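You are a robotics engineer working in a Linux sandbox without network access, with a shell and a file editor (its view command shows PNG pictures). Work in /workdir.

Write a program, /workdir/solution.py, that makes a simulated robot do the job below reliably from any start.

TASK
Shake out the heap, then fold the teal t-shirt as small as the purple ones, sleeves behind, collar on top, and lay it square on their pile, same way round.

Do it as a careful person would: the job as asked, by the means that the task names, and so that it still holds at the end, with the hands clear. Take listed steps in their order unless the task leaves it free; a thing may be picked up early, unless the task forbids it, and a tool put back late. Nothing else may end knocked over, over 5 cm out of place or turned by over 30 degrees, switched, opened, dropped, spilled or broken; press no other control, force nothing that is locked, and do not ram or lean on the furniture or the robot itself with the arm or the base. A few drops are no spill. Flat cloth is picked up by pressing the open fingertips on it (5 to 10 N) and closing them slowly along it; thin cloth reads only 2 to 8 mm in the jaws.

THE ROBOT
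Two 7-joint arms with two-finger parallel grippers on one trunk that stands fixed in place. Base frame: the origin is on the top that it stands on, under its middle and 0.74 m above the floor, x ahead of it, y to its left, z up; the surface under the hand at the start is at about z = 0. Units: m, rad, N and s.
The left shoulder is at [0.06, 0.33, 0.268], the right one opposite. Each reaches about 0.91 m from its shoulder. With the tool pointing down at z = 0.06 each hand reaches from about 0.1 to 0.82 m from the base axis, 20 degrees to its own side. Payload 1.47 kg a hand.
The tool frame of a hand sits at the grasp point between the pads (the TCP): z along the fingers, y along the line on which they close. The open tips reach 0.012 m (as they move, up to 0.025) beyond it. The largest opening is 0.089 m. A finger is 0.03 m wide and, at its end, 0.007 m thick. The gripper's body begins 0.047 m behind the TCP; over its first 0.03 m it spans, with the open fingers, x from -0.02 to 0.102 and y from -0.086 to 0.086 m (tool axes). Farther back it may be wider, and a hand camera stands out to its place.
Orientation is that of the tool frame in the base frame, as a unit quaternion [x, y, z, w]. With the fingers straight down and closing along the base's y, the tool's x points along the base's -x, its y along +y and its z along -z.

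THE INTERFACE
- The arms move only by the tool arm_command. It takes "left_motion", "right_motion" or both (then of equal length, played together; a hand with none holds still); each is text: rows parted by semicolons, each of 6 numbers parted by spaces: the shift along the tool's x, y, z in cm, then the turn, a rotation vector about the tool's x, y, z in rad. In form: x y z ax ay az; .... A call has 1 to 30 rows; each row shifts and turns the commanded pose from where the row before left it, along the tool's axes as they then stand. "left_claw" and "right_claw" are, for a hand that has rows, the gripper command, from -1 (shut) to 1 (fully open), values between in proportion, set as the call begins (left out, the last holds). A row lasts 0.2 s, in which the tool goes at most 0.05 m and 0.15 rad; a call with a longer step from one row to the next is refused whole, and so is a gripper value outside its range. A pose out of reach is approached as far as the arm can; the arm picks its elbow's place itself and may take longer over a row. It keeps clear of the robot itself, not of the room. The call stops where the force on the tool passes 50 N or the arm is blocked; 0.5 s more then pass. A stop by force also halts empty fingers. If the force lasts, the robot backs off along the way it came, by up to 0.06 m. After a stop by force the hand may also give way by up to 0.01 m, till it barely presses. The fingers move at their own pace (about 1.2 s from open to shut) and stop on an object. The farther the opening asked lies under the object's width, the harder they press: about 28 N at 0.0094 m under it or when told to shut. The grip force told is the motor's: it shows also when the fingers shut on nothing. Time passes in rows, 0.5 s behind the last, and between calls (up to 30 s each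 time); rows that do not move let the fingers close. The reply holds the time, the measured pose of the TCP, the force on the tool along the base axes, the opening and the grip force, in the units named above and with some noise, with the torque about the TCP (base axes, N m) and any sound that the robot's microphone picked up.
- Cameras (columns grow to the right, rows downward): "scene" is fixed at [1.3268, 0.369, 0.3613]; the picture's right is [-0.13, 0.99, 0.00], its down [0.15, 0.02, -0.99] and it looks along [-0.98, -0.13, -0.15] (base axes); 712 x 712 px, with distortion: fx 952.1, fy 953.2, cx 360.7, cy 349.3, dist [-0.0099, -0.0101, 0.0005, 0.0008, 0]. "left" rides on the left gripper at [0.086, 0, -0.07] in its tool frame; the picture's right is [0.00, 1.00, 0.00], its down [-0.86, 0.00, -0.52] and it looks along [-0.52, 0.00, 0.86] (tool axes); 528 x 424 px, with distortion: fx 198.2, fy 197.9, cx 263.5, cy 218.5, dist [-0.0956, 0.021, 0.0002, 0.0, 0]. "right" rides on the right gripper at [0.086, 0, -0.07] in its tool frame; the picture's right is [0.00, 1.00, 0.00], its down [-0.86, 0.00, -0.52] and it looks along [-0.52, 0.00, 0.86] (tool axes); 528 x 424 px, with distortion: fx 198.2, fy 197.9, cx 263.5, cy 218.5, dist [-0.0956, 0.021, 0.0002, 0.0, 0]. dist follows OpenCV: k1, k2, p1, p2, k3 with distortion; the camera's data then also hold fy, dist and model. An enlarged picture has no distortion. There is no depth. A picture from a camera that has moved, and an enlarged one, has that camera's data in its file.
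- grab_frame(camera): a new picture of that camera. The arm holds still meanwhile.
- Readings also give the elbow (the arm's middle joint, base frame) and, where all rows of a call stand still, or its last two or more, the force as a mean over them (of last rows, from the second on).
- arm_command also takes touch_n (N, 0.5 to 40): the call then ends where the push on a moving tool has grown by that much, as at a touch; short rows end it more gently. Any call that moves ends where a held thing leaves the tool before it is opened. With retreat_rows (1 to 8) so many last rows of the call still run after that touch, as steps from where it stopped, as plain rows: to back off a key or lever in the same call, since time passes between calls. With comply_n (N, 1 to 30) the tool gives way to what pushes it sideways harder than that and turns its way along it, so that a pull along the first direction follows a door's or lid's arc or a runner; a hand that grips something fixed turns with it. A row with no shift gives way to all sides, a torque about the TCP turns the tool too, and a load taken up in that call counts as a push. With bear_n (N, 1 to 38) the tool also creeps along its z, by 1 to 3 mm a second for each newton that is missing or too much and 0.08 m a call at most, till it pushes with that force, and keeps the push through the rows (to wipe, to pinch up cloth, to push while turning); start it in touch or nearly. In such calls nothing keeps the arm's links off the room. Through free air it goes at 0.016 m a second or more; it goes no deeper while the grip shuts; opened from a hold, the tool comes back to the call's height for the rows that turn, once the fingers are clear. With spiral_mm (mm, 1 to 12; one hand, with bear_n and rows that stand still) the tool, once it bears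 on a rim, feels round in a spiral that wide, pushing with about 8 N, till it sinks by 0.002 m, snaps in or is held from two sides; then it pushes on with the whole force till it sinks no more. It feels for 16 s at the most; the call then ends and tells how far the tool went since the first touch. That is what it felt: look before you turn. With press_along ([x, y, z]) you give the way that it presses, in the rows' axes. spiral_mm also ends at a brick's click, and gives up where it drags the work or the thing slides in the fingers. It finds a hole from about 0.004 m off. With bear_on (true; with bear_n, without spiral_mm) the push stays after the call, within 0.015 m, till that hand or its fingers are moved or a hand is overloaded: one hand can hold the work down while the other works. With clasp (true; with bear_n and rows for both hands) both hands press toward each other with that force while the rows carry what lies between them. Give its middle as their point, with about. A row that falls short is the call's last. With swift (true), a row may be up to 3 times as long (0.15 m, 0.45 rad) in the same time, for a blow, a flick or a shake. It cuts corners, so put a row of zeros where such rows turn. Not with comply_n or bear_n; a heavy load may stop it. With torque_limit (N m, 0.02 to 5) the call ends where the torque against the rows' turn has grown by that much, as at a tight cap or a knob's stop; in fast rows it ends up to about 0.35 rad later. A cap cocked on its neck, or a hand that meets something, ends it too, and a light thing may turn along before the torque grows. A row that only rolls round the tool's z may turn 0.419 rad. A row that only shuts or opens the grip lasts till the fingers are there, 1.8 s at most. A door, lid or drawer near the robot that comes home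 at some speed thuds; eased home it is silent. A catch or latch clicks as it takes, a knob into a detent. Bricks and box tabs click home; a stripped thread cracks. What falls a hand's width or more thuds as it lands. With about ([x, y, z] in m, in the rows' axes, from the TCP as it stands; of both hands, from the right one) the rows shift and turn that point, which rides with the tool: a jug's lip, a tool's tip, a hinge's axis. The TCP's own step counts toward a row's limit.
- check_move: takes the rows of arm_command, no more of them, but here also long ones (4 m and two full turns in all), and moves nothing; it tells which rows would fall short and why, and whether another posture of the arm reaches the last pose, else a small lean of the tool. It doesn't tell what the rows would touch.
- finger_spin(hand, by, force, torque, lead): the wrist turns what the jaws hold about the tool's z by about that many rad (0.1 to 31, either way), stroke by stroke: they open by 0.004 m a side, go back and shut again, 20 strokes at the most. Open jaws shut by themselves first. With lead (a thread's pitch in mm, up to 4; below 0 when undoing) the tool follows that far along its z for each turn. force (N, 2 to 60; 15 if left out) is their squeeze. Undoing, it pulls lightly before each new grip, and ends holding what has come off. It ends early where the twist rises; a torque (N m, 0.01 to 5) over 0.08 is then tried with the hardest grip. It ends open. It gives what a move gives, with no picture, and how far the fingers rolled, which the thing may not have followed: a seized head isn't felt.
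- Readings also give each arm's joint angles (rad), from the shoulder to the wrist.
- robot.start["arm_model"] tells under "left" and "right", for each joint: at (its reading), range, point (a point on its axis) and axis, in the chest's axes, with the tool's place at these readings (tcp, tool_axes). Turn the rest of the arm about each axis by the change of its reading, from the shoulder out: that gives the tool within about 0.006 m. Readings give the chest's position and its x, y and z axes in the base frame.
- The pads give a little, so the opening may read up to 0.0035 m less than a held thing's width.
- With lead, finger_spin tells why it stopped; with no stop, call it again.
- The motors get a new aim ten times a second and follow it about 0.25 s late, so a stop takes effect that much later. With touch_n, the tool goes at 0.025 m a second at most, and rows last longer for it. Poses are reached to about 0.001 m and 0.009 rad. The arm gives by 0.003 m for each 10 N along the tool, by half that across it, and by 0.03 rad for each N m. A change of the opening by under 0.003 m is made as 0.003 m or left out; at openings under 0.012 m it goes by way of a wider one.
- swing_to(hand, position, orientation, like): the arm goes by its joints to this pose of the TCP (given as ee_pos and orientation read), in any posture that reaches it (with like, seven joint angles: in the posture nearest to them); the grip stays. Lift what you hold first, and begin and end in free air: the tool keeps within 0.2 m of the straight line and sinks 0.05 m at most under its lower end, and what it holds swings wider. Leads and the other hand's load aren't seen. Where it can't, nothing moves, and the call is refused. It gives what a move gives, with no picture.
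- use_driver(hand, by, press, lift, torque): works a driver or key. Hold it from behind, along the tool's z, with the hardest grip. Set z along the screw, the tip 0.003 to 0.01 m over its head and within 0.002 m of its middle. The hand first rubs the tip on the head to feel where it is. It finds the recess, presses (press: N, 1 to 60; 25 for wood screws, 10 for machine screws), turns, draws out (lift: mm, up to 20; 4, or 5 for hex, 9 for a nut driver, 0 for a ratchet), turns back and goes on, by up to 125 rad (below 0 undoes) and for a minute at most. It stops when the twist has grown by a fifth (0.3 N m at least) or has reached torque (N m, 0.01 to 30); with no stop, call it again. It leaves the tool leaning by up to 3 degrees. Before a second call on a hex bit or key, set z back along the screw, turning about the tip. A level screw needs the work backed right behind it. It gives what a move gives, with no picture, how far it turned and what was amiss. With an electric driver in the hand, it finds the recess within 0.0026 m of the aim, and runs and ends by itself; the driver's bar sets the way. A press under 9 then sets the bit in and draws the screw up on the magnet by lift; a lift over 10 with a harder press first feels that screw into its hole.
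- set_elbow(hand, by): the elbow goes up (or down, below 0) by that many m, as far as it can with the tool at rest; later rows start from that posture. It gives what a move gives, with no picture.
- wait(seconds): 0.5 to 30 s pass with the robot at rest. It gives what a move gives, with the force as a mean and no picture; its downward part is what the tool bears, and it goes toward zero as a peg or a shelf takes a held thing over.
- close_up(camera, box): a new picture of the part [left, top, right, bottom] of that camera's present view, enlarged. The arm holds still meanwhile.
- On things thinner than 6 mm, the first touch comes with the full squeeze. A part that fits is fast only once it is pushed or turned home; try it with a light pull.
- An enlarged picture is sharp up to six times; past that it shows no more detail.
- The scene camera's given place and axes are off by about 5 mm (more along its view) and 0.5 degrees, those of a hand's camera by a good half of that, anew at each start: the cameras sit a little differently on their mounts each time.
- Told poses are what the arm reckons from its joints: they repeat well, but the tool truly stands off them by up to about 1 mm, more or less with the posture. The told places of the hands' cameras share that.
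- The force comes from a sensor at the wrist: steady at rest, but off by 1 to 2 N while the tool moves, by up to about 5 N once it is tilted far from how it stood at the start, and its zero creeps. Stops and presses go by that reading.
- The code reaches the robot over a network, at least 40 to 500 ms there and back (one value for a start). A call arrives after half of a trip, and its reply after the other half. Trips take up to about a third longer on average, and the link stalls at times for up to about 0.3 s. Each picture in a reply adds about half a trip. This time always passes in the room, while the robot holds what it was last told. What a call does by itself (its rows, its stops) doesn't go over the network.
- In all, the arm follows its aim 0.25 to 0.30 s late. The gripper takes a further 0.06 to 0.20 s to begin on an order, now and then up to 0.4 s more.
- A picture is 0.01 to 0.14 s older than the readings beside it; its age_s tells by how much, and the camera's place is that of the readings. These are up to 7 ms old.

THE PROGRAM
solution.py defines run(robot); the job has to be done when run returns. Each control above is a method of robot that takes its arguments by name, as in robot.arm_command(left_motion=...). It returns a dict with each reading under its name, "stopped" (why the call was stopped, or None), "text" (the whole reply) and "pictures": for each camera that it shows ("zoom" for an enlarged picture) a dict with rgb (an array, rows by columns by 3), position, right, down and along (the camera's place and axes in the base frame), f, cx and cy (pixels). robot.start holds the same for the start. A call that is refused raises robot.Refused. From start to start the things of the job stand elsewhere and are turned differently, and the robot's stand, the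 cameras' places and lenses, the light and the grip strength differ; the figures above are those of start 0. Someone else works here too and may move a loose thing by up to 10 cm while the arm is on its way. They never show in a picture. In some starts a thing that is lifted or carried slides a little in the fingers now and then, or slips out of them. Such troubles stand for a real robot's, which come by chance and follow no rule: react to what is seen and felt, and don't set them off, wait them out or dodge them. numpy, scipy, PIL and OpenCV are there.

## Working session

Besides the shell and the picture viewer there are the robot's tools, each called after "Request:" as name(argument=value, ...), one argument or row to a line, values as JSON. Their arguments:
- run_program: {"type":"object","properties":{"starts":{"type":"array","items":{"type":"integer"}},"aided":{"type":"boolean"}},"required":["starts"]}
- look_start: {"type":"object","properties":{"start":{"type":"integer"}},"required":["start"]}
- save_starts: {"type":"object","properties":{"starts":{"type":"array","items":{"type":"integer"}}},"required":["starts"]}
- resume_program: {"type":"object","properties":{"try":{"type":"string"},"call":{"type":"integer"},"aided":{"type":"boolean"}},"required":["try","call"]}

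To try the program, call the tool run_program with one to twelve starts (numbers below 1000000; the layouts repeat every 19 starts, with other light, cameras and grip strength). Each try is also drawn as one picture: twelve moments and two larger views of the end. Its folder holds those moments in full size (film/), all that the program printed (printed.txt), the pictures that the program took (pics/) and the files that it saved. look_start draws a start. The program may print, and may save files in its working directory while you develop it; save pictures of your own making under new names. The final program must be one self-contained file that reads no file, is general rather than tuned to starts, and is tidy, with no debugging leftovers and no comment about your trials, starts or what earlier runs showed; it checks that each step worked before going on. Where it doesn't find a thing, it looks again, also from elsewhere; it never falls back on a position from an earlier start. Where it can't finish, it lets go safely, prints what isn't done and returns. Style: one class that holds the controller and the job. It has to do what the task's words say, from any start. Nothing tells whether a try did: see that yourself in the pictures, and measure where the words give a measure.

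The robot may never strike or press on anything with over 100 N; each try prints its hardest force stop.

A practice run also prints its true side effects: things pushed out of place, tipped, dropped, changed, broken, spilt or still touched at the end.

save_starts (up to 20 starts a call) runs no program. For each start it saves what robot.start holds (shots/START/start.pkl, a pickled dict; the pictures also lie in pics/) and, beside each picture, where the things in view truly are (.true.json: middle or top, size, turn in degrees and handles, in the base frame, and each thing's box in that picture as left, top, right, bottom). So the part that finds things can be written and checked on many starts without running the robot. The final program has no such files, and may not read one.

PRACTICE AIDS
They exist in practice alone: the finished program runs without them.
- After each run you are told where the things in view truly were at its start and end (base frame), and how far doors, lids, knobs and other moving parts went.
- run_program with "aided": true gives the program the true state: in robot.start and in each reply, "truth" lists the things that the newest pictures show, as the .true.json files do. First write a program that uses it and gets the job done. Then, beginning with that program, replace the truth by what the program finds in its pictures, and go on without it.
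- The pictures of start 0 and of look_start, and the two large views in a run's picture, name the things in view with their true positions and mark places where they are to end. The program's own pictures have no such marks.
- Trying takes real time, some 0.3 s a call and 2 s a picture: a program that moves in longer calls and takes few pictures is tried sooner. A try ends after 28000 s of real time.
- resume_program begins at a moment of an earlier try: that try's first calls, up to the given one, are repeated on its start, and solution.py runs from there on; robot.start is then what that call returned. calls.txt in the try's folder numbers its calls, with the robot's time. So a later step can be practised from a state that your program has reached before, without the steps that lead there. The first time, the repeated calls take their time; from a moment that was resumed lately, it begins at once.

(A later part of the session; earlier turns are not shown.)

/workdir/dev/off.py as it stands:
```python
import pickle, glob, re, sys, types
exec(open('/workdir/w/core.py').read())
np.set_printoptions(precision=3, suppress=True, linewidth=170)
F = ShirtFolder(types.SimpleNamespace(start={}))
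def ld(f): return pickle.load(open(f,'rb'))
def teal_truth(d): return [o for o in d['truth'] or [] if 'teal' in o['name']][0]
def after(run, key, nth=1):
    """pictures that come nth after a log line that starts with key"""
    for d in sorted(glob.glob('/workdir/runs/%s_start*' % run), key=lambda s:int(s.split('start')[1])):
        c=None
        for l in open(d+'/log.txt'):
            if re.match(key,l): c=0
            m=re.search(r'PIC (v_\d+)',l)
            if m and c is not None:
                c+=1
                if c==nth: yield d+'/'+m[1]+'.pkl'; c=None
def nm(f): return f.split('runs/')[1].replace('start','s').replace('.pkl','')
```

```bash
cd /workdir; cat w/c_see.py; cat w/tail.py
```

```text
    # ---------------------------------------------------------------- seeing

    @staticmethod
    def is_teal(rgb):
        r, g, b = np.moveaxis(cv2.GaussianBlur(rgb, (0, 0), 0.8) + 4.0, -1, 0)
        return (g > 1.25 * r) & (b > 1.15 * r) & (b < 1.3 * g) & (g > 20)

    def plan(self, picture, colour, z):
        """Redraws a picture on the level z and finds the largest thing of a colour."""
        i, j = np.indices(CELLS, np.float32)
        ray = np.stack([CORNER.real + CELL * i, self.side * (CORNER.imag + CELL * j), np.full(CELLS, z)], -1)
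        x, y, depth = ((ray - picture["position"]) @ np.array([picture[k] for k in ("right", "down", "along")]).T).T
        x, y = (x / np.maximum(depth, 1e-3)).T, (y / np.maximum(depth, 1e-3)).T
        square = x * x + y * y
        k1, k2 = picture["dist"][:2] if picture.get("dist") is not None else (0, 0)
        bend = 1 + square * (k1 + square * k2)
        u = picture["cx"] + picture["f"] * x * bend
        v = picture["cy"] + picture.get("fy", picture["f"]) * y * bend
        rows, columns = picture["rgb"].shape[:2]
        seen = (square < 5) & (u >= 0) & (u <= columns - 1) & (v >= 0) & (v <= rows - 1)
        u, v = (np.where(seen, w, -9).astype(np.float32) for w in (u, v))
        rgb = cv2.remap(picture["rgb"], u, v, cv2.INTER_LINEAR)
        mask = cv2.morphologyEx(colour(rgb).astype(np.uint8), cv2.MORPH_OPEN, np.ones((3, 3)))
        count, labels, stats, _ = cv2.connectedComponentsWithStats(
            cv2.morphologyEx(mask, cv2.MORPH_CLOSE, np.ones((7, 7))))
        mask = binary_fill_holes(labels == 1 + np.argmax(stats[1:, 4])) if count > 1 else mask > 0
        return Plan(rgb, mask, seen, CORNER + CELL * (np.argwhere(mask) @ [1, 1j]))

    @staticmethod
    def draw(polygons, corner, cell, shape):
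        """The mask that these polygons cover."""
        image = np.zeros(shape, np.uint8)
        for polygon in polygons:
            z = (polygon - corner) / cell * 16
            cv2.fillPoly(image, [np.rint(np.c_[z.imag, z.real]).astype(np.int32)], 1, shift=4)
        return image > 0

    @staticmethod
    def layers(fit):
        """The outlines of the part before the crease and of the part turned over."""
        beyond = along(OUTLINE - MIDDLE, fit.normal) - fit.offset
        over = np.maximum(beyond, 0)
        parts = [OUTLINE - over * fit.normal, OUTLINE - (beyond + over) * fit.normal]
        return [fit.origin + fit.axis * part for part in parts[:1 + (over.max() > 0)]]

    def refine(self, plan, fit):
        """Shifts and turns the pattern, and its crease, till it covers the shirt best."""
        low = np.maximum(np.argwhere(plan.mask).min(0) - 30, 0)
        high = np.argwhere(plan.mask).max(0) + 30
        mask = plan.mask[low[0]:high[0], low[1]:high[1]]
        corner, middle = CORNER + CELL * complex(*low), fit.origin + fit.axis * MIDDLE

        def varied(step):
            x, y, turn, swivel, shift = step
            axis = fit.axis * cis(0.06 * turn)
            return Fit(middle + 0.012 * complex(x, y) - axis * MIDDLE, axis, fit.normal * cis(0.06 * swivel),
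                       fit.offset + 0.012 * shift, 0)

        def miss(step):
            drawn = self.draw(self.layers(varied(step)), corner, CELL, mask.shape)
            return np.count_nonzero(drawn ^ mask) / np.count_nonzero(drawn | mask)

        best = minimize(miss, np.zeros(5), method="Nelder-Mead",
                        options=dict(initial_simplex=np.eye(6, 5, -1), xatol=0.05, fatol=1e-3, maxfev=200))
        return varied(best.x)._replace(score=1 - best.fun)

    def fit_outline(self, plan, fit, outline):
        """Shifts and turns the pattern till most of these points of it lie on the shirt's edge."""
        mask = plan.mask.astype(np.uint8)
        distance = CELL * sum(cv2.distanceTransform(m, cv2.DIST_L2, 5) for m in (mask, 1 - mask)) - CELL / 2
        centre = outline.mean()

        def varied(step):
            axis = fit.axis * cis(0.05 * step[2])
            return fit._replace(origin=fit.origin + (fit.axis - axis) * centre + 0.01 * complex(*step[:2]), axis=axis)

        def misses(step):
            cells = (varied(step).origin + varied(step).axis * outline - CORNER) / CELL
            miss = map_coordinates(distance, [cells.real, cells.imag], order=1, mode="nearest")
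            return np.where(self.inside(CORNER + CELL * cells) < 0, np.minimum(miss, 0.01), miss)

        best = np.zeros(3)
        for scale in (0.03, 0.012, 0.005):
            best = minimize(lambda step: np.log1p((misses(step) / scale) ** 2).sum(), best, method="Nelder-Mead",
                            options=dict(initial_simplex=best + np.eye(4, 3, -1), xatol=0.02, fatol=0.01)).x
        return varied(best)._replace(score=np.mean(misses(best) < 0.012))

    def fit_creased(self, plan):
        """Where the pattern, folded once along a long side of the shirt's outline, covers it best."""
        cell, corner, shape = 0.008, -0.52 - 0.32j, (70, 80)
        grid = corner + cell * (np.moveaxis(np.indices(shape), 0, -1) @ [1, 1j])
        if self.creases is None:
            fits, masks = [], []
            for normal in cis(deg(np.arange(0, 360, 6))):
                for offset in np.arange(0, along(OUTLINE - MIDDLE, normal).max(), 0.02):
                    fit = Fit(-offset - MIDDLE / normal, 1 / normal, normal, offset, 0)
                    centre = grid[self.draw(self.layers(fit), corner, cell, shape)].mean()
                    fits.append(fit._replace(origin=fit.origin - 1j * centre.imag))
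                    masks.append(self.draw(self.layers(fits[-1]), corner, cell, shape).ravel())
            self.creases = fits, np.array(masks, np.float32)
        fits, masks = self.creases
        hull = cv2.convexHull(np.c_[plan.points.real, plan.points.imag].astype(np.float32))
        hull = cv2.approxPolyDP(hull, 0.015, True)[:, 0] @ [1, 1j]
        centre, found = plan.points.mean(), []
        for a, b in zip(hull, np.roll(hull, 1)):
            if abs(b - a) < 0.12:
                continue
            outward = unit(b - a) * 1j * np.sign(along(a - centre, (b - a) * 1j))
            foot = centre + outward * (along(a - centre, outward) - 0.006)
            mask = self.lookup(plan.mask, foot + outward * grid).ravel().astype(np.float32)
            both = masks @ mask
            scores = both / (masks.sum(1) + mask.sum() - both)
            for k in np.argsort(-scores)[:2]:
                found.append(fits[k]._replace(origin=foot + outward * fits[k].origin, axis=outward * fits[k].axis,
                                              score=scores[k]))
        found = [self.refine(plan, fit) for fit in sorted(found, key=lambda f: -f.score)[:3]]
        return max(found, key=lambda f: f.score, default=Fit(centre, 1))

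    @staticmethod
    def lookup(image, points):
        """The cells of a plan at these points."""
        z = (np.asarray(points) - CORNER) / CELL
        return image[np.clip(np.rint(z.real), 0, CELLS[0] - 1).astype(int),
                     np.clip(np.rint(z.imag), 0, CELLS[1] - 1).astype(int)]

    def print_area(self, plan):
        """How much of the picture printed on the shirt's front is in view."""
        inner = cv2.erode(plan.mask.astype(np.uint8), np.ones((9, 9))) > 0
        red = plan.rgb[..., 0].astype(float)
        return CELL ** 2 * np.count_nonzero(inner & ~self.is_teal(plan.rgb) & (red > 1.5 * np.median(red[plan.mask])))

    @staticmethod
    def is_purple(rgb):
        r, g, b = np.moveaxis(cv2.GaussianBlur(rgb, (0, 0), 0.8) + 4.0, -1, 0)
        return (r > 1.15 * g) & (b > 1.15 * g) & (b > 0.8 * r)

    def look_from(self, hand, xy, z, colour, level):
        """A plan of the table round xy, taken by this hand from the height z."""
        heading = self.heading(hand, xy)
        self.swing(hand, Pose(xy, z, heading, deg(12) * cis(heading)), 0.3 * (hand == MAIN))
        if self.read(hand, "width") < 0.08:
            self.play({hand: [self.pose(hand)]}, MAX_OPENING)
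        picture = self.robot.close_up(camera=self.name(hand), box=[70, 0, 460, 313])["pictures"]["zoom"]
        return self.plan(picture, colour, level)

    def search(self, views, z, colour, level):
        """Looks from one place after the other, with the idle arm out of the way, till a thing is in view."""
        for hand, xy in views:
            self.park(1 - hand)
            plan = self.look_from(hand, xy, z, colour, level)
            if np.count_nonzero(self.inside(plan.points) > 0.02) > 2000:
                return plan
        raise RuntimeError("a shirt is nowhere in view")

    def look(self):
        """A plan of the teal shirt on the table."""
        return self.search(VIEWS, 0.45, self.is_teal, 0.006)

    def look_on_pile(self):
        """A plan of the teal shirt on the pile."""
        return self.search([(AID, self.pile.middle), *VIEWS], 0.34, self.is_teal, PILE_Z + 0.016)

    def packet(self, plan, colour):
        """Measures a folded shirt; its print lies toward the crease."""
        middle, size, angle = cv2.minAreaRect(np.c_[plan.points.real, plan.points.imag].astype(np.float32))
        middle, way = complex(*middle), cis(deg(angle + 90 * (size[1] > size[0])))
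        inner = np.add.outer(np.linspace(-0.4, 0.4, 60) * max(size), np.linspace(-0.38j, 0.38j, 50) * min(size))
        printed = inner[~self.lookup(colour(plan.rgb), middle + way * inner)]
        picture = printed.mean() if len(printed) > 30 else 0j
        turn = -1 if picture.real < 0 else 1
        return Packet(middle, turn * way, complex(max(size), min(size)), turn * picture)

    def find_pile(self):
        """Measures the purple shirts from right above them."""
        xy = self.pile.middle if self.pile else VIEWS[1][1]
        for _ in range(3):
            plan = self.search([(AID, xy), *VIEWS], 0.34, self.is_purple, PILE_Z - 0.008)
            pile = self.packet(plan, self.is_purple)
            self.pile = pile._replace(middle=pile.middle - 0.004 * pile.way, size=pile.size + 0.016 + 0.012j)
            xy, before = self.pile.middle, xy
            if abs(xy - before) < 0.06 and self.pile.picture:
                return
        raise RuntimeError("the pile is not plain to see")

    def inside(self, xy):
        """How far these points lie from the table's edge."""
        return self.edge - np.real(xy)

    def beside_board(self, xy):
        """How far these points lie from the board that bears the pile."""
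        local = (xy - self.pile.middle) / self.pile.way
        return np.maximum(abs(local.real) - BOARD.real, abs(local.imag) - BOARD.imag)

    def corner(self, plan, guess, outward, within=0.05):
        """The shirt's outermost point near a guess, or None."""
        points = plan.points[self.inside(plan.points) > 0.005]
        near = points[abs(points - guess) < within]
        if not len(near):
            return None
        out = along(near, outward)
        tip = near[out > out.max() - 0.003].mean()
        return Grip(tip, unit(points[abs(points - tip) < 0.04].mean() - tip))

    def far_end(self, plan, origin):
        """The corner that lies farthest from origin."""
        end = plan.points[np.argmax(abs(plan.points - origin) * (self.inside(plan.points) > 0.005))]
        return self.corner(plan, end, unit(end - origin), 0.1)

    @staticmethod
    def covered(fit, point):
        """Whether the crease puts another part of the shirt over or under this point of it."""
        beyond = along(point - MIDDLE, fit.normal) - fit.offset
        image = point - 2 * beyond * fit.normal
        outline = np.c_[PATTERN.real, PATTERN.imag].astype(np.float32)
        return abs(beyond) > 0.045 and cv2.pointPolygonTest(outline, (image.real, image.imag), True) > -0.01

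    def free_corner(self, plan, fit, point):
        """Where a hem corner or sleeve tip lies, or None if other cloth lies over or under it."""
        outward = unit(on_side(-1 + 1j if point.real < MIDDLE else 0.25 + 1j, np.sign(point.imag)))
        beyond = along(point - MIDDLE, fit.normal) - fit.offset
        if self.covered(fit, point):
            return None
        if abs(beyond) <= 0.045:
            outward = unit(outward - along(outward, fit.normal) * fit.normal)
        elif beyond > 0:
            outward -= 2 * along(outward, fit.normal) * fit.normal
        return self.corner(plan, fit.origin + fit.axis * (point - 2 * max(beyond, 0) * fit.normal), fit.axis * outward)

    def border(self, plan, start, outward, within=0.3):
        """The shirt's last point on the way outward from start."""
        way = start + outward * np.arange(0, within, CELL / 2)
        covered = way[self.lookup(plan.mask, way)]
        return covered[-1] if len(covered) else start

    def edge_grip(self, plan, fit, point, outward):
        """The shirt's edge where the pattern has it at this point."""
        xy = self.border(plan, fit.origin + fit.axis * (point - 0.06 * outward), fit.axis * outward, 0.1)
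        return Grip(xy, -fit.axis * outward)



# ======================= dev tail
import pickle, time, traceback, builtins, os
np.set_printoptions(precision=3, suppress=True, linewidth=170)
DRY = globals().get("DRY", False)
_log = None if DRY else open("log.txt", "a")
def log(*a): builtins.print(*a, file=_log, flush=True)
def fmt(x):
    if isinstance(x, Plan): return "plan"
    if isinstance(x, Grip): return "G(%s in%.0f)" % (fmt(x.xy), np.degrees(np.angle(x.inward)))
    if isinstance(x, Fit): return "Fit(O=%s th=%.0f n=%.0f off=%.3f sc=%.3f)" % (fmt(x.origin), np.degrees(np.angle(x.axis)), np.degrees(np.angle(x.normal)), x.offset, x.score)
    if isinstance(x, Pose): return "(%.3f,%.3f,%.3f y%.0f l%.0f@%.0f)" % (x.xy.real, x.xy.imag, x.z, np.degrees(x.yaw), np.degrees(abs(x.lean)), np.degrees(np.angle(x.lean)))
    if isinstance(x, complex): return "(%.3f,%.3f)" % (x.real, x.imag)
    if isinstance(x, float): return "%.3f" % x
    if isinstance(x, dict): return "{" + " ".join("%s:%s" % (k, fmt(v)) for k, v in x.items()) + "}"
    if isinstance(x, (list, tuple)): return "[" + " ".join(fmt(v) for v in x) + "]"
    if isinstance(x, np.ndarray) and x.size > 8: return "arr%s" % (x.shape,)
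    return str(x)
class Spy:
    def __init__(s, robot): s.r = robot; s.start = robot.start; s.Refused = robot.Refused; s.n = 0; s.t0 = time.time(); s.last = robot.start; s.k = 0
    def __getattr__(s, name):
        def f(**a):
            try: r = getattr(s.r, name)(**a)
            except s.Refused as e: log("  REFUSED", name, str(e)[:300]); raise
            s.n += 1
            if "left_ee_pos" in r: s.last = r
            hs = [h for h in ("left", "right") if h + "_motion" in a or a.get("hand") == h]
            for h in hs:
                log("  #%d t=%.1f/%.0f %s %s p=%s F=%s w=%.4f e=%s q=%s" % (s.n, r["time"], time.time() - s.t0, name[:3], h[0], np.array(r[h + "_ee_pos"]), np.round(r[h + "_contact_force"], 1), r[h + "_width"], np.round(r[h + "_elbow"], 2), np.round(r[h + "_joint angles"], 1)))
            if r.get("stopped"): log("  STOPPED", r["stopped"])
            if name in ("close_up", "grab_frame"):
                pic = next(iter(r["pictures"].values())); s.k += 1
                if not DRY: pickle.dump(dict(pic=pic, truth=r.get("truth"), n=s.n, cam=a["camera"], read={k: v for k, v in s.last.items() if k not in ("pictures", "text")}), open("v_%02d.pkl" % s.k, "wb"))
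                t = [o for o in r.get("truth") or [] if "teal" in o["name"]]
                log("  #%d PIC v_%02d %s" % (s.n, s.k, a["camera"]), {k: t[0][k] for k in ("own_corners", "neck", "top_z", "lies_open")} if t else "")
            return r
        return f
def trace(name, ret=False):
    f = getattr(ShirtFolder, name)
    def g(self, *a, **k):
        if not ret: log(">", name, fmt(list(a)), fmt(k) if k else "")
        try: r = f(self, *a, **k)
        except (RuntimeError, self.robot.Refused) as e: log("! %s failed: %s" % (name, str(e)[:200])); raise
        if ret: log("=", name, fmt(r))
        return r
    setattr(ShirtFolder, name, g)
for _n in "drag trail spread fold_first_side fold_second_side fold_in_half lay_on_pile take_off_pile recover pinch".split():
    if hasattr(ShirtFolder, _n): trace(_n)
for _n in "fit_creased fit_outline packet flaws near_edge print_area survey".split(): trace(_n, True)
def main(f): f.run()

FLAGS = set()
def FLAG(n): return n in FLAGS
```

```bash
cd /workdir; cat tmp/ends.py; cat tmp/seq.py; cat w/lg.sh; python3 tmp/ends.py 025; for s in 0 1 2 3 4 5 12 13 14 15 16 18; do echo == $s; grep -E "= flaws|^! |STOPPED|REFUSED" runs/025_start$s/log.txt | cut -c1-200; done
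```

```text
# pictures of the shirt on the pile, in the pile's true frame
exec(open('/workdir/dev/off.py').read())
sys.path.insert(0,'/workdir/dev'); from mont import mont
def view(d,mid,way,z,W=300,half=0.17):
    plan=F.plan(d['pic'],F.is_teal,z)
    g=np.add.outer(np.linspace(-half,half,W),1j*np.linspace(-half,half,W)); p=(mid+way*g-CORNER)/CELL
    pic=d['pic']; P=np.stack([(mid+way*g).real,(mid+way*g).imag,np.full(g.shape,z)],-1)-pic['position']
    x,y,dp=P@np.array(pic['right']),P@np.array(pic['down']),P@np.array(pic['along'])
    im=cv2.remap(pic['rgb'],(pic['cx']+pic['f']*x/dp).astype('f'),(pic['cy']+pic['f']*y/dp).astype('f'),cv2.INTER_LINEAR)
    gm=np.median(plan.rgb[plan.mask][:,1]); o=np.clip((im[:,:,::-1]*130./gm-110)*1.7+110,0,255).astype(np.uint8).copy()
    return o,lambda q:(int(((q-mid)/way).imag/half*W/2+W/2),int(((q-mid)/way).real/half*W/2+W/2))
if __name__=='__main__':
  ims=[]
  for run in sys.argv[1:]:
    for dd in sorted(glob.glob('runs/%s_start*'%run),key=lambda s:int(s.split('start')[1])):
      last=None
      for l in open(dd+'/log.txt'):
        m=re.search(r'PIC (v_\d+)',l)
        if m: last=dd+'/'+m[1]+'.pkl'
        if l.startswith('= flaws'):
            d=ld(last); pl=[o for o in d['truth'] if 'purple' in o['name']]; pl=max(pl,key=lambda o:o['centre'][2]); mid=complex(*pl['centre'][:2]); way=cis(deg(pl['yaw']-90))
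            o,px=view(d,mid,way,0.06); t=teal_truth(d)
            cv2.rectangle(o,px(mid-way*(0.1145+0.0945j)),px(mid+way*(0.1145+0.0945j)),(255,255,255),1)
            for c in t['own_corners']+[t['neck']]: cv2.circle(o,px(complex(*c[:2])),3,(0,0,255),1)
            cv2.putText(o,nm(last)+' top %.3f'%t['top_z'],(3,13),0,0.45,(0,255,255),1); ims.append(o)
  mont(ims,'/workdir/tmp/a.jpg',6,300,300)
# Q, sleeve, strip, packet and pile pictures of each attempt, turned upright
exec(open('/workdir/tmp/ends.py').read().split("if __name__")[0])
def attempts(run):
    for dd in sorted(glob.glob('runs/%s_start*'%run),key=lambda s:int(s.split('start')[1])):
        pics=[]; cur=None
        for l in open(dd+'/log.txt'):
            m=re.search(r'PIC (v_\d+)',l)
            if m:
                pics.append(dd+'/'+m[1]+'.pkl')
                if cur: cur['p'].append(pics[-1])
            if l.startswith('> fold_second_side'): cur=dict(p=[pics[-1]],dd=dd)
            if cur and l.startswith('> fold_in_half'):
                m=re.search(r'O=\((\S+?),(\S+?)\) th=(\S+)',l); cur['O']=complex(float(m[1]),float(m[2])); cur['ax']=cis(deg(float(m[3])))
            if cur and l.startswith('= flaws'): cur['fl']=l; yield cur; cur=None
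            if l.startswith('> recover'): cur=None
def tile(f,mid,way,z,half,W,rect=None):
    d=ld(f); o,px=view(d,mid,way,z,W,half); t=teal_truth(d) if d['truth'] else None
    if rect: cv2.rectangle(o,px(mid-way*rect),px(mid+way*rect),(255,255,255),1)
    for c in (t['own_corners']+[t['neck']] if t else []): cv2.circle(o,px(complex(*c[:2])),3,(0,0,255),1)
    cv2.putText(o,nm(f),(3,13),0,0.45,(0,255,255),1); return o
if __name__=='__main__':
    ims=[]; A=list(attempts(sys.argv[1]))[int(sys.argv[2]):int(sys.argv[3])]; W=380
    for a in A:
        mid=a['O']+a['ax']*0.215
        for f in a['p'][:3]: ims.append(tile(f,mid,-a['ax'],0.008,0.26,W,0.215+0.087j))
        pk=F.packet(F.plan(ld(a['p'][-2])['pic'],F.is_teal,0.012),F.is_teal); print(nm(a['p'][-2]),np.round(pk.size,3),a['fl'].strip())
        ims.append(tile(a['p'][-2],pk.middle,a['ax'],0.012,0.26,W,0.1145+0.0945j))
        d=ld(a['p'][-1]); pl=max([o for o in d['truth'] if 'purple' in o['name']],key=lambda o:o['centre'][2])
        ims.append(tile(a['p'][-1],complex(*pl['centre'][:2]),cis(deg(pl['yaw']-90)),0.06,0.26,W,0.1145+0.0945j))
    mont(ims,'/workdir/tmp/a.jpg',5,W,W)
#!/bin/bash
# compact summary of a run's logs: lg.sh RUN [starts...]
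r=$1; shift; ds=""; if [ $# = 0 ]; then ds=$(ls -d runs/${r}_start* | sort -V); else for k in "$@"; do ds="$ds runs/${r}_start$k"; done; fi
for d in $ds; do echo -n "=== ${d#runs/}: "; python3 - $d/log.txt <<'P'
import sys,re
o=[];ex=9;t=0;rt=0
for l in open(sys.argv[1]):
    m=re.search(r' t=([\d.]+)/(\d+).* e=\[ *(-?[\d.]+)',l)
    if m: t=m[1]; rt=m[2]; ex=min(ex,float(m[3])); continue
    m=re.match(r'  #(\d+) PIC v_(\d+)',l)
    if m: o.append('| v%s#%s'%(m[2],m[1])); continue
    m=re.match(r'= fit_(creased|outline) .*th=(\S+) .*sc=(\S+?)\)',l)
    if m:
        if (m[1]=='outline' and float(m[3])<0.87 or 'FOLD_SECOND_SIDE' in o[-6:]) or (m[1]!='outline' and float(m[3])>0.8): o.append('%s(%s %.2f)'%(m[1][0],m[2],float(m[3])))
        continue
    m=re.match(r'= (shows_print|print_area|near_edge) (\S+)',l)
    if m: o.append({'s':'p','p':'p','n':'n'}[m[1][0]]+m[2][:6]); continue
    m=re.match(r'= survey .*?th=(\S+) .*?sc=(\S+?)\).*th=(\S+) .*sc=(\S+?)\) (\w+)',l)
    if m: o.append('S(%s %.2f %s %.2f %s)'%(m[1],float(m[2]),m[3],float(m[4]),'flat' if m[5]=='True' else 'ROLL')); continue
    if l.startswith('= flaws'): o.append('\n   '+l.strip()+'\n'); continue
    m=re.match(r'> (\w+)',l)
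    if m:
        n={'spread_by_side':'side?','spread_by_shoulder':'sh?','spread':'SPREAD','drag':'DRAG','pinch':'','trail':'','smooth':'sm'}.get(m[1],m[1].upper())
        if n: o.append(n)
        continue
    if l.startswith('!'):
        x='!'+l.split(':',1)[1].strip()[:70]
        if x not in o[-1:]: o.append(x)
    elif l.startswith(('FLAGS','*')) or 'Error' in l: o.append(l.strip()[:150])
    elif 'REFUSED' in l: o.append('REF')
print('t=%s/%s elbow %.2f'%(t,rt,ex),' '.join(o))
P
done
== 0
! survey failed: the shirt does not lie open
! fold_first_side failed: the shirt does not lie open
= flaws [[-0.01  -0.002  0.032  0.018] [-0.012  0.049] [0.014 0.013 0.022 0.017] (-0.004,0.017)]
== 1
! pinch failed: the fingers did not catch the cloth
! drag failed: the fingers did not catch the cloth
= flaws [[-0.009 -0.012  0.008 -0.009] [-0.022 -0.001] [0.012 0.017 0.011 0.011] (-0.004,0.017)]
== 2
! survey failed: the shirt does not lie open
! fold_first_side failed: the shirt does not lie open
= flaws [[ 0.006 -0.013  0.004 -0.008] [-0.007 -0.004] [0.019 0.024 0.013 0.013] (0.005,-0.005)]
== 3
! survey failed: the shirt does not lie open
! fold_first_side failed: the shirt does not lie open
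! survey failed: the shirt does not lie open
! fold_first_side failed: the shirt does not lie open
= flaws [[-0.003 -0.003  0.029  0.002] [-0.006  0.031] [0.016 0.025 0.02  0.015] (-0.005,0.002)]
== 4
= flaws [[-0.014 -0.002  0.015  0.017] [-0.016  0.033] [0.015 0.015 0.013 0.015] (0.000,0.007)]
== 5
= flaws [[-0.003 -0.008  0.024 -0.001] [-0.011  0.024] [0.013 0.016 0.019 0.011] (-0.007,0.004)]
  STOPPED stopped in row 1 (right hand): the force on the tool changed by as much as was asked; the commanded pose now lies on the row's line, as far along as the tool got
= flaws [[-0.007 -0.008  0.018  0.004] [-0.015  0.022] [0.013 0.02  0.022 0.016] (0.000,0.011)]
== 12
! survey failed: the shirt does not lie open
! fold_first_side failed: the shirt does not lie open
  STOPPED stopped in row 1 (left hand): the force on the tool changed by as much as was asked; the commanded pose now lies on the row's line, as far along as the tool got
! survey failed: the shirt does not lie open
! fold_first_side failed: the shirt does not lie open
! survey failed: the shirt does not lie open
! fold_first_side failed: the shirt does not lie open
= flaws [[-0.009 -0.007  0.029  0.004] [-0.016  0.033] [0.016 0.018 0.024 0.014] (-0.004,0.008)]
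== 13
! pinch failed: the fingers did not catch the cloth
! spread failed: the fingers did not catch the cloth
! pinch failed: the fingers did not catch the cloth
! spread failed: the fingers did not catch the cloth
= flaws [[-0.006 -0.002  0.047  0.016] [-0.007  0.062] [0.014 0.017 0.028 0.019] (-0.009,0.013)]
== 14
= flaws [[-0.008  0.012  0.019  0.016] [0.003 0.035] [0.011 0.025 0.024 0.013] (-0.024,0.010)]
== 15
  STOPPED stopped in row 1 (right hand): the force on the tool changed by as much as was asked; the commanded pose now lies on the row's line, as far along as the tool got
= flaws [[-0.006 -0.007  0.027  0.004] [-0.013  0.03 ] [0.017 0.014 0.017 0.013] (-0.006,0.020)]
== 16
  STOPPED stopped in row 1 (left hand): the force on the tool changed by as much as was asked; the commanded pose now lies on the row's line, as far along as the tool got
= flaws [[-0.008 -0.007  0.018  0.005] [-0.015  0.023] [0.013 0.018 0.013 0.012] (-0.005,0.007)]
== 18
! survey failed: the shirt does not lie open
! fold_first_side failed: the shirt does not lie open
= flaws [[-0.009 -0.006  0.047  0.014] [-0.015  0.061] [0.012 0.018 0.024 0.017] (-0.001,0.030)]
```

View /workdir/tmp/a.jpg

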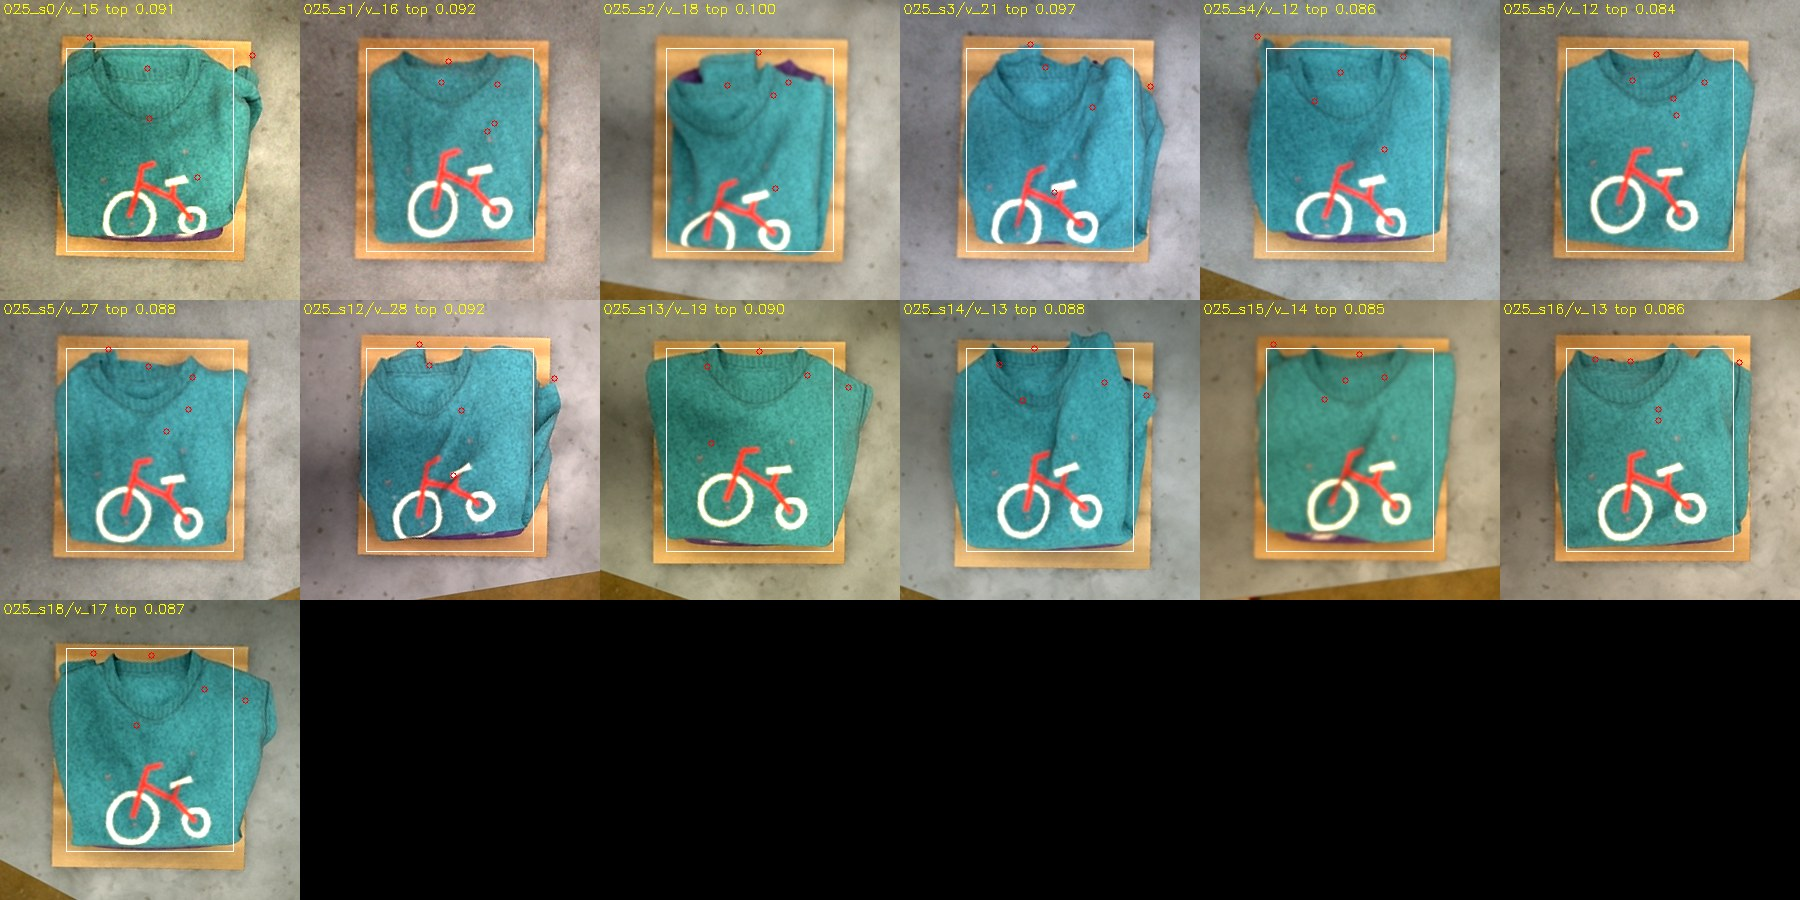

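```bash
cd /workdir; python3 tmp/seq.py 025 0 4; cp tmp/a.jpg tmp/a1.jpg; python3 tmp/seq.py 025 4 8; cp tmp/a.jpg tmp/a2.jpg;  python3 tmp/seq.py 025 8 13; cp tmp/a.jpg tmp/a3.jpg
```

```text
025_s0/v_14 (0.216+0.207j) = flaws [[-0.01  -0.002  0.032  0.018] [-0.012  0.049] [0.014 0.013 0.022 0.017] (-0.004,0.017)]
025_s1/v_15 (0.22+0.185j) = flaws [[-0.009 -0.012  0.008 -0.009] [-0.022 -0.001] [0.012 0.017 0.011 0.011] (-0.004,0.017)]
025_s2/v_17 (0.206+0.195j) = flaws [[ 0.006 -0.013  0.004 -0.008] [-0.007 -0.004] [0.019 0.024 0.013 0.013] (0.005,-0.005)]
025_s3/v_20 (0.219+0.214j) = flaws [[-0.003 -0.003  0.029  0.002] [-0.006  0.031] [0.016 0.025 0.02  0.015] (-0.005,0.002)]
025_s4/v_11 (0.203+0.199j) = flaws [[-0.014 -0.002  0.015  0.017] [-0.016  0.033] [0.015 0.015 0.013 0.015] (0.000,0.007)]
025_s5/v_11 (0.215+0.192j) = flaws [[-0.003 -0.008  0.024 -0.001] [-0.011  0.024] [0.013 0.016 0.019 0.011] (-0.007,0.004)]
025_s5/v_26 (0.205+0.18j) = flaws [[-0.007 -0.008  0.018  0.004] [-0.015  0.022] [0.013 0.02  0.022 0.016] (0.000,0.011)]
025_s12/v_27 (0.215+0.193j) = flaws [[-0.009 -0.007  0.029  0.004] [-0.016  0.033] [0.016 0.018 0.024 0.014] (-0.004,0.008)]
025_s13/v_18 (0.231+0.205j) = flaws [[-0.006 -0.002  0.047  0.016] [-0.007  0.062] [0.014 0.017 0.028 0.019] (-0.009,0.013)]
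025_s14/v_12 (0.232+0.227j) = flaws [[-0.008  0.012  0.019  0.016] [0.003 0.035] [0.011 0.025 0.024 0.013] (-0.024,0.010)]
025_s15/v_13 (0.221+0.203j) = flaws [[-0.006 -0.007  0.027  0.004] [-0.013  0.03 ] [0.017 0.014 0.017 0.013] (-0.006,0.020)]
025_s16/v_12 (0.217+0.21j) = flaws [[-0.008 -0.007  0.018  0.005] [-0.015  0.023] [0.013 0.018 0.013 0.012] (-0.005,0.007)]
025_s18/v_16 (0.223+0.205j) = flaws [[-0.009 -0.006  0.047  0.014] [-0.015  0.061] [0.012 0.018 0.024 0.017] (-0.001,0.030)]
```

View /workdir/tmp/a1.jpg

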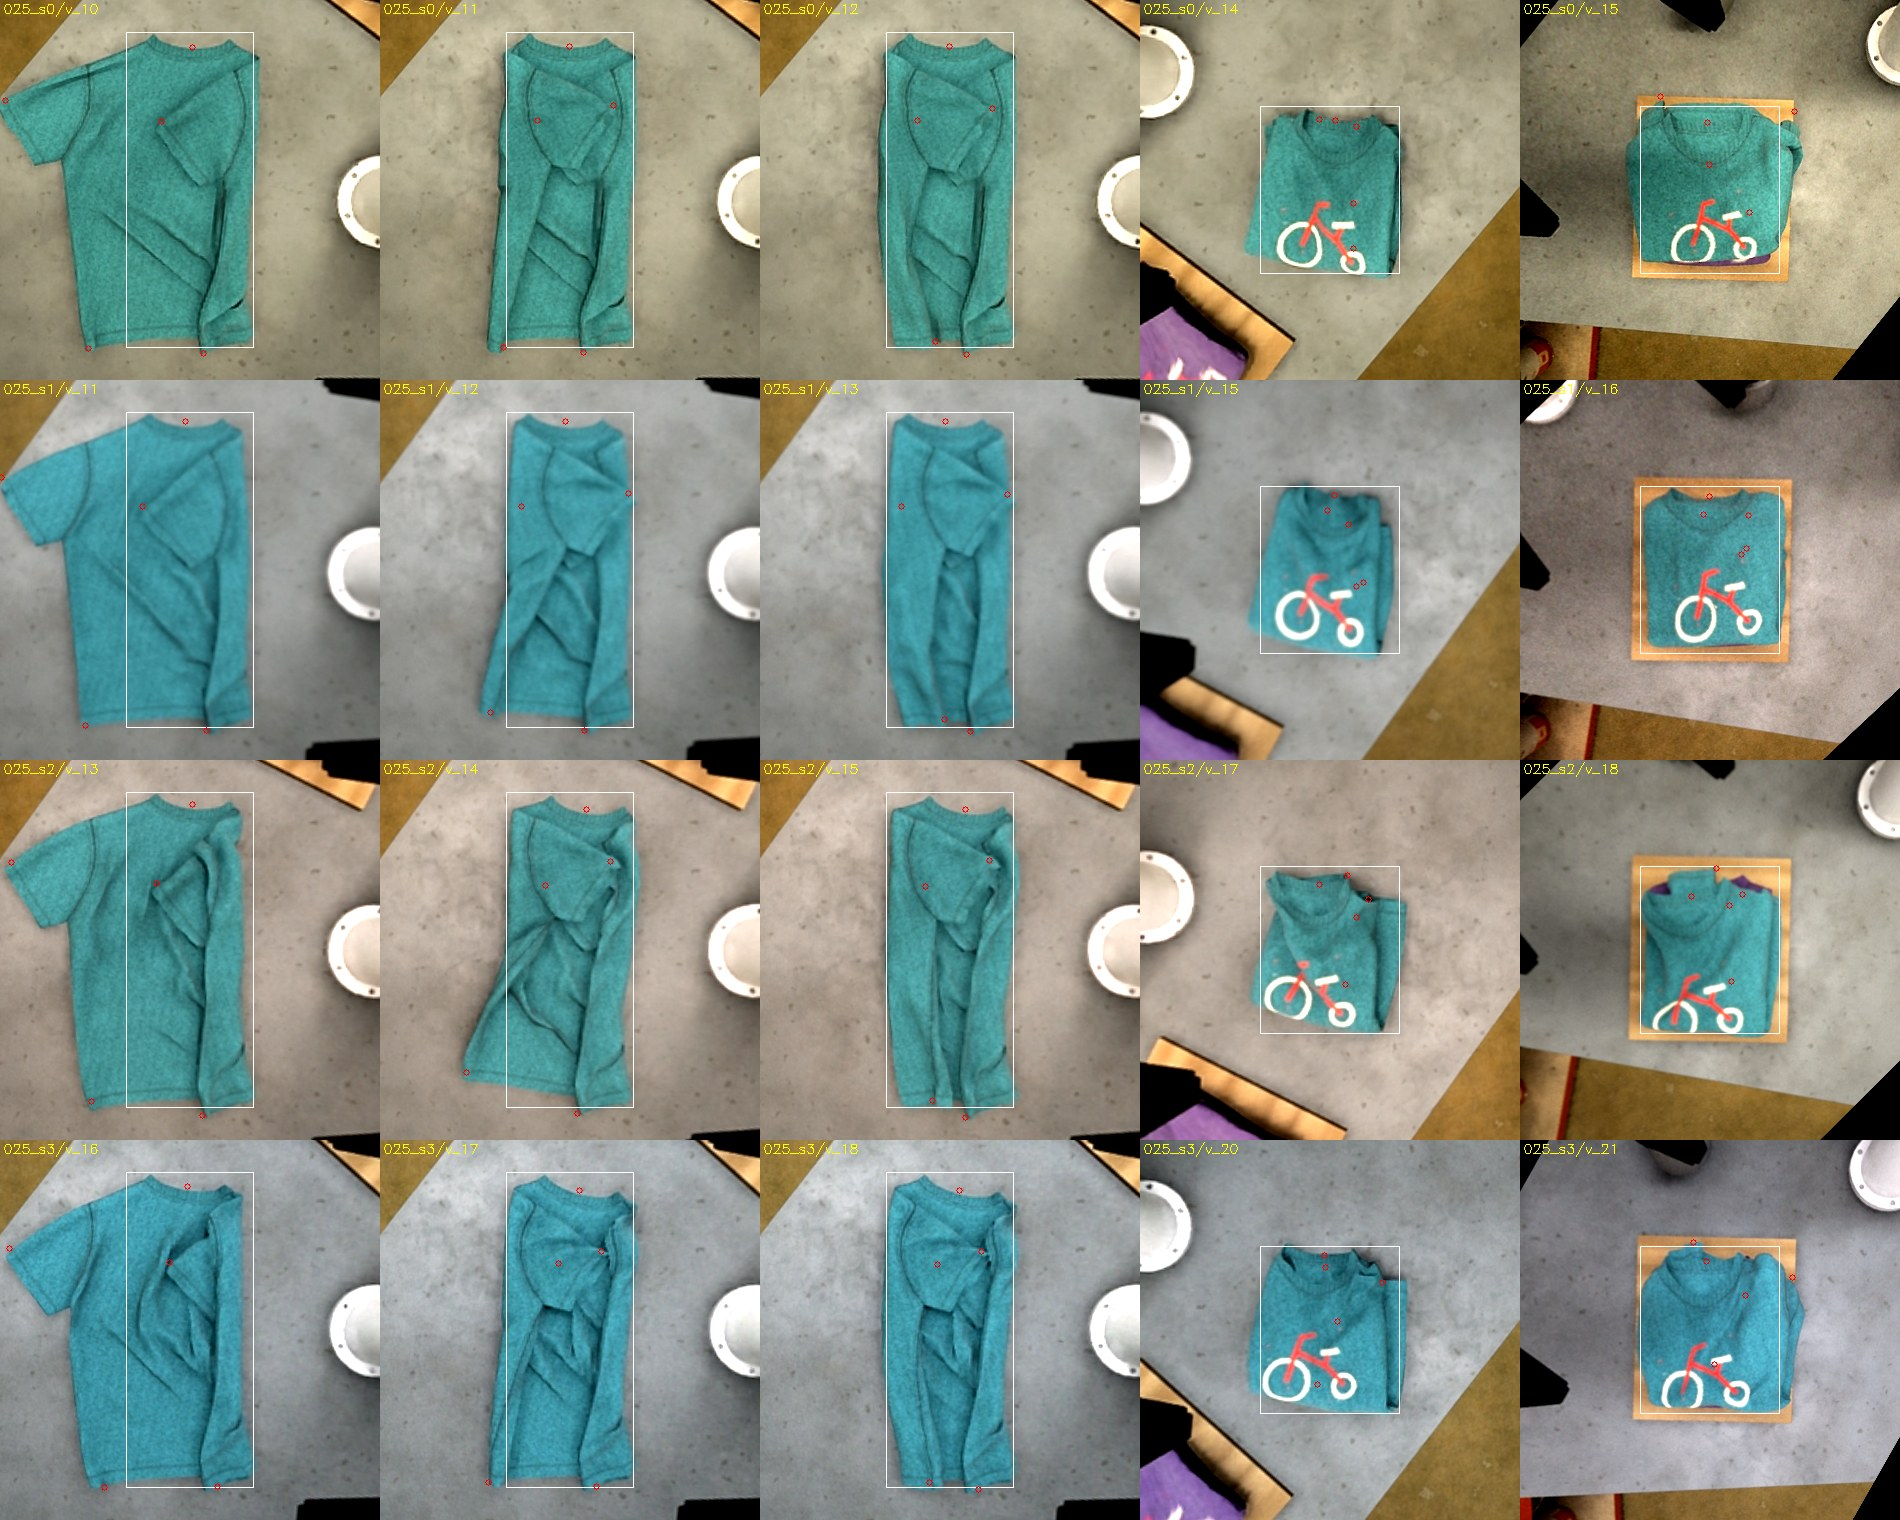

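View /workdir/tmp/a2.jpg

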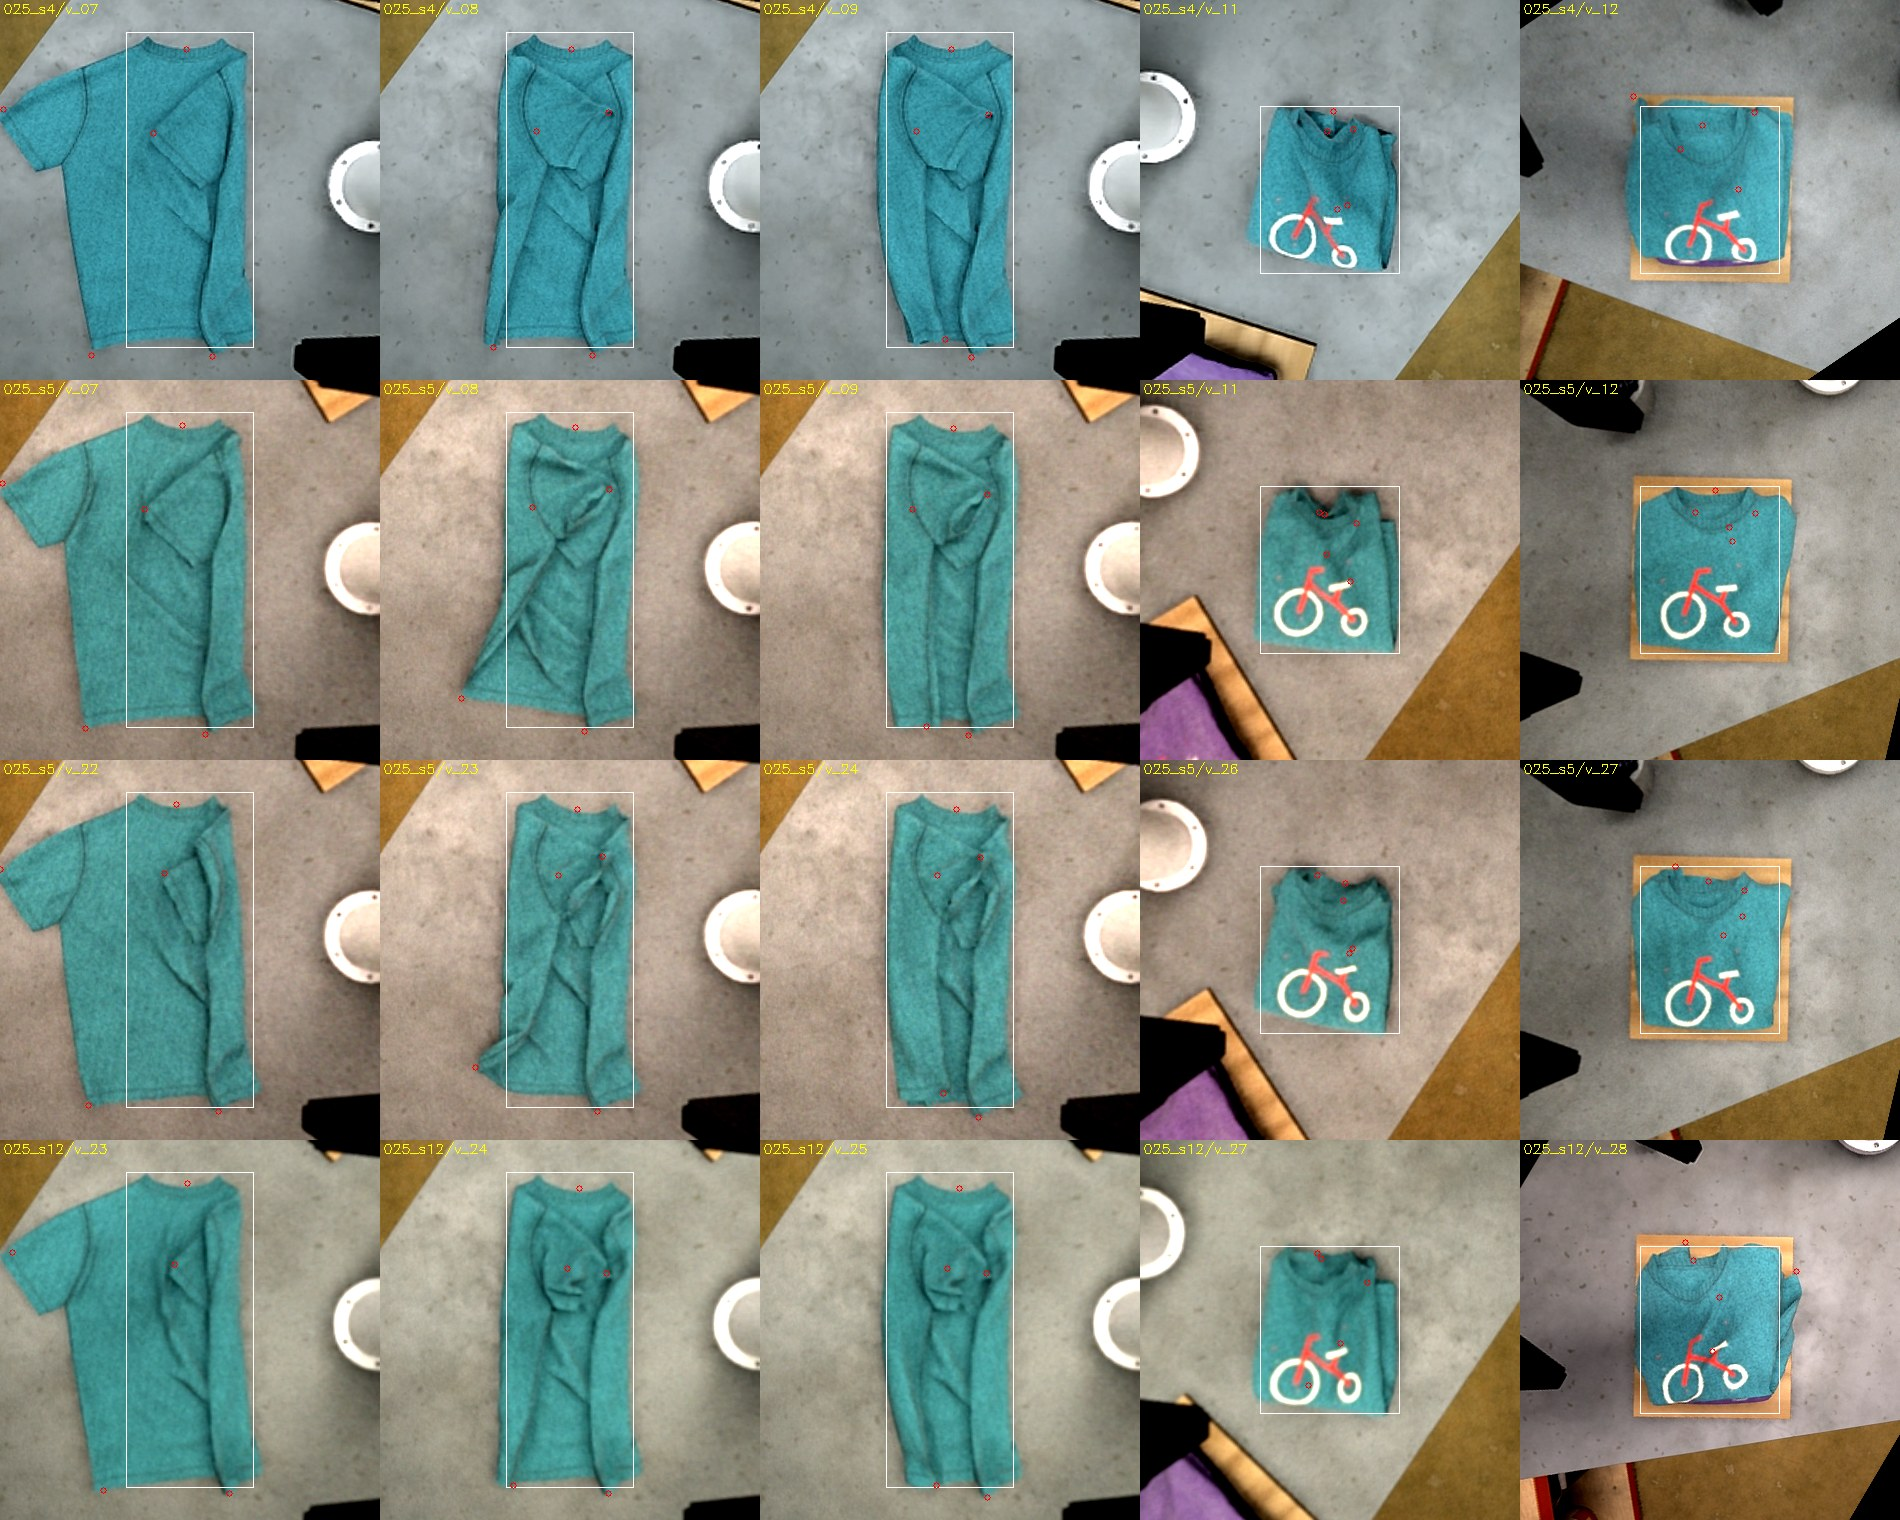

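View /workdir/tmp/a3.jpg

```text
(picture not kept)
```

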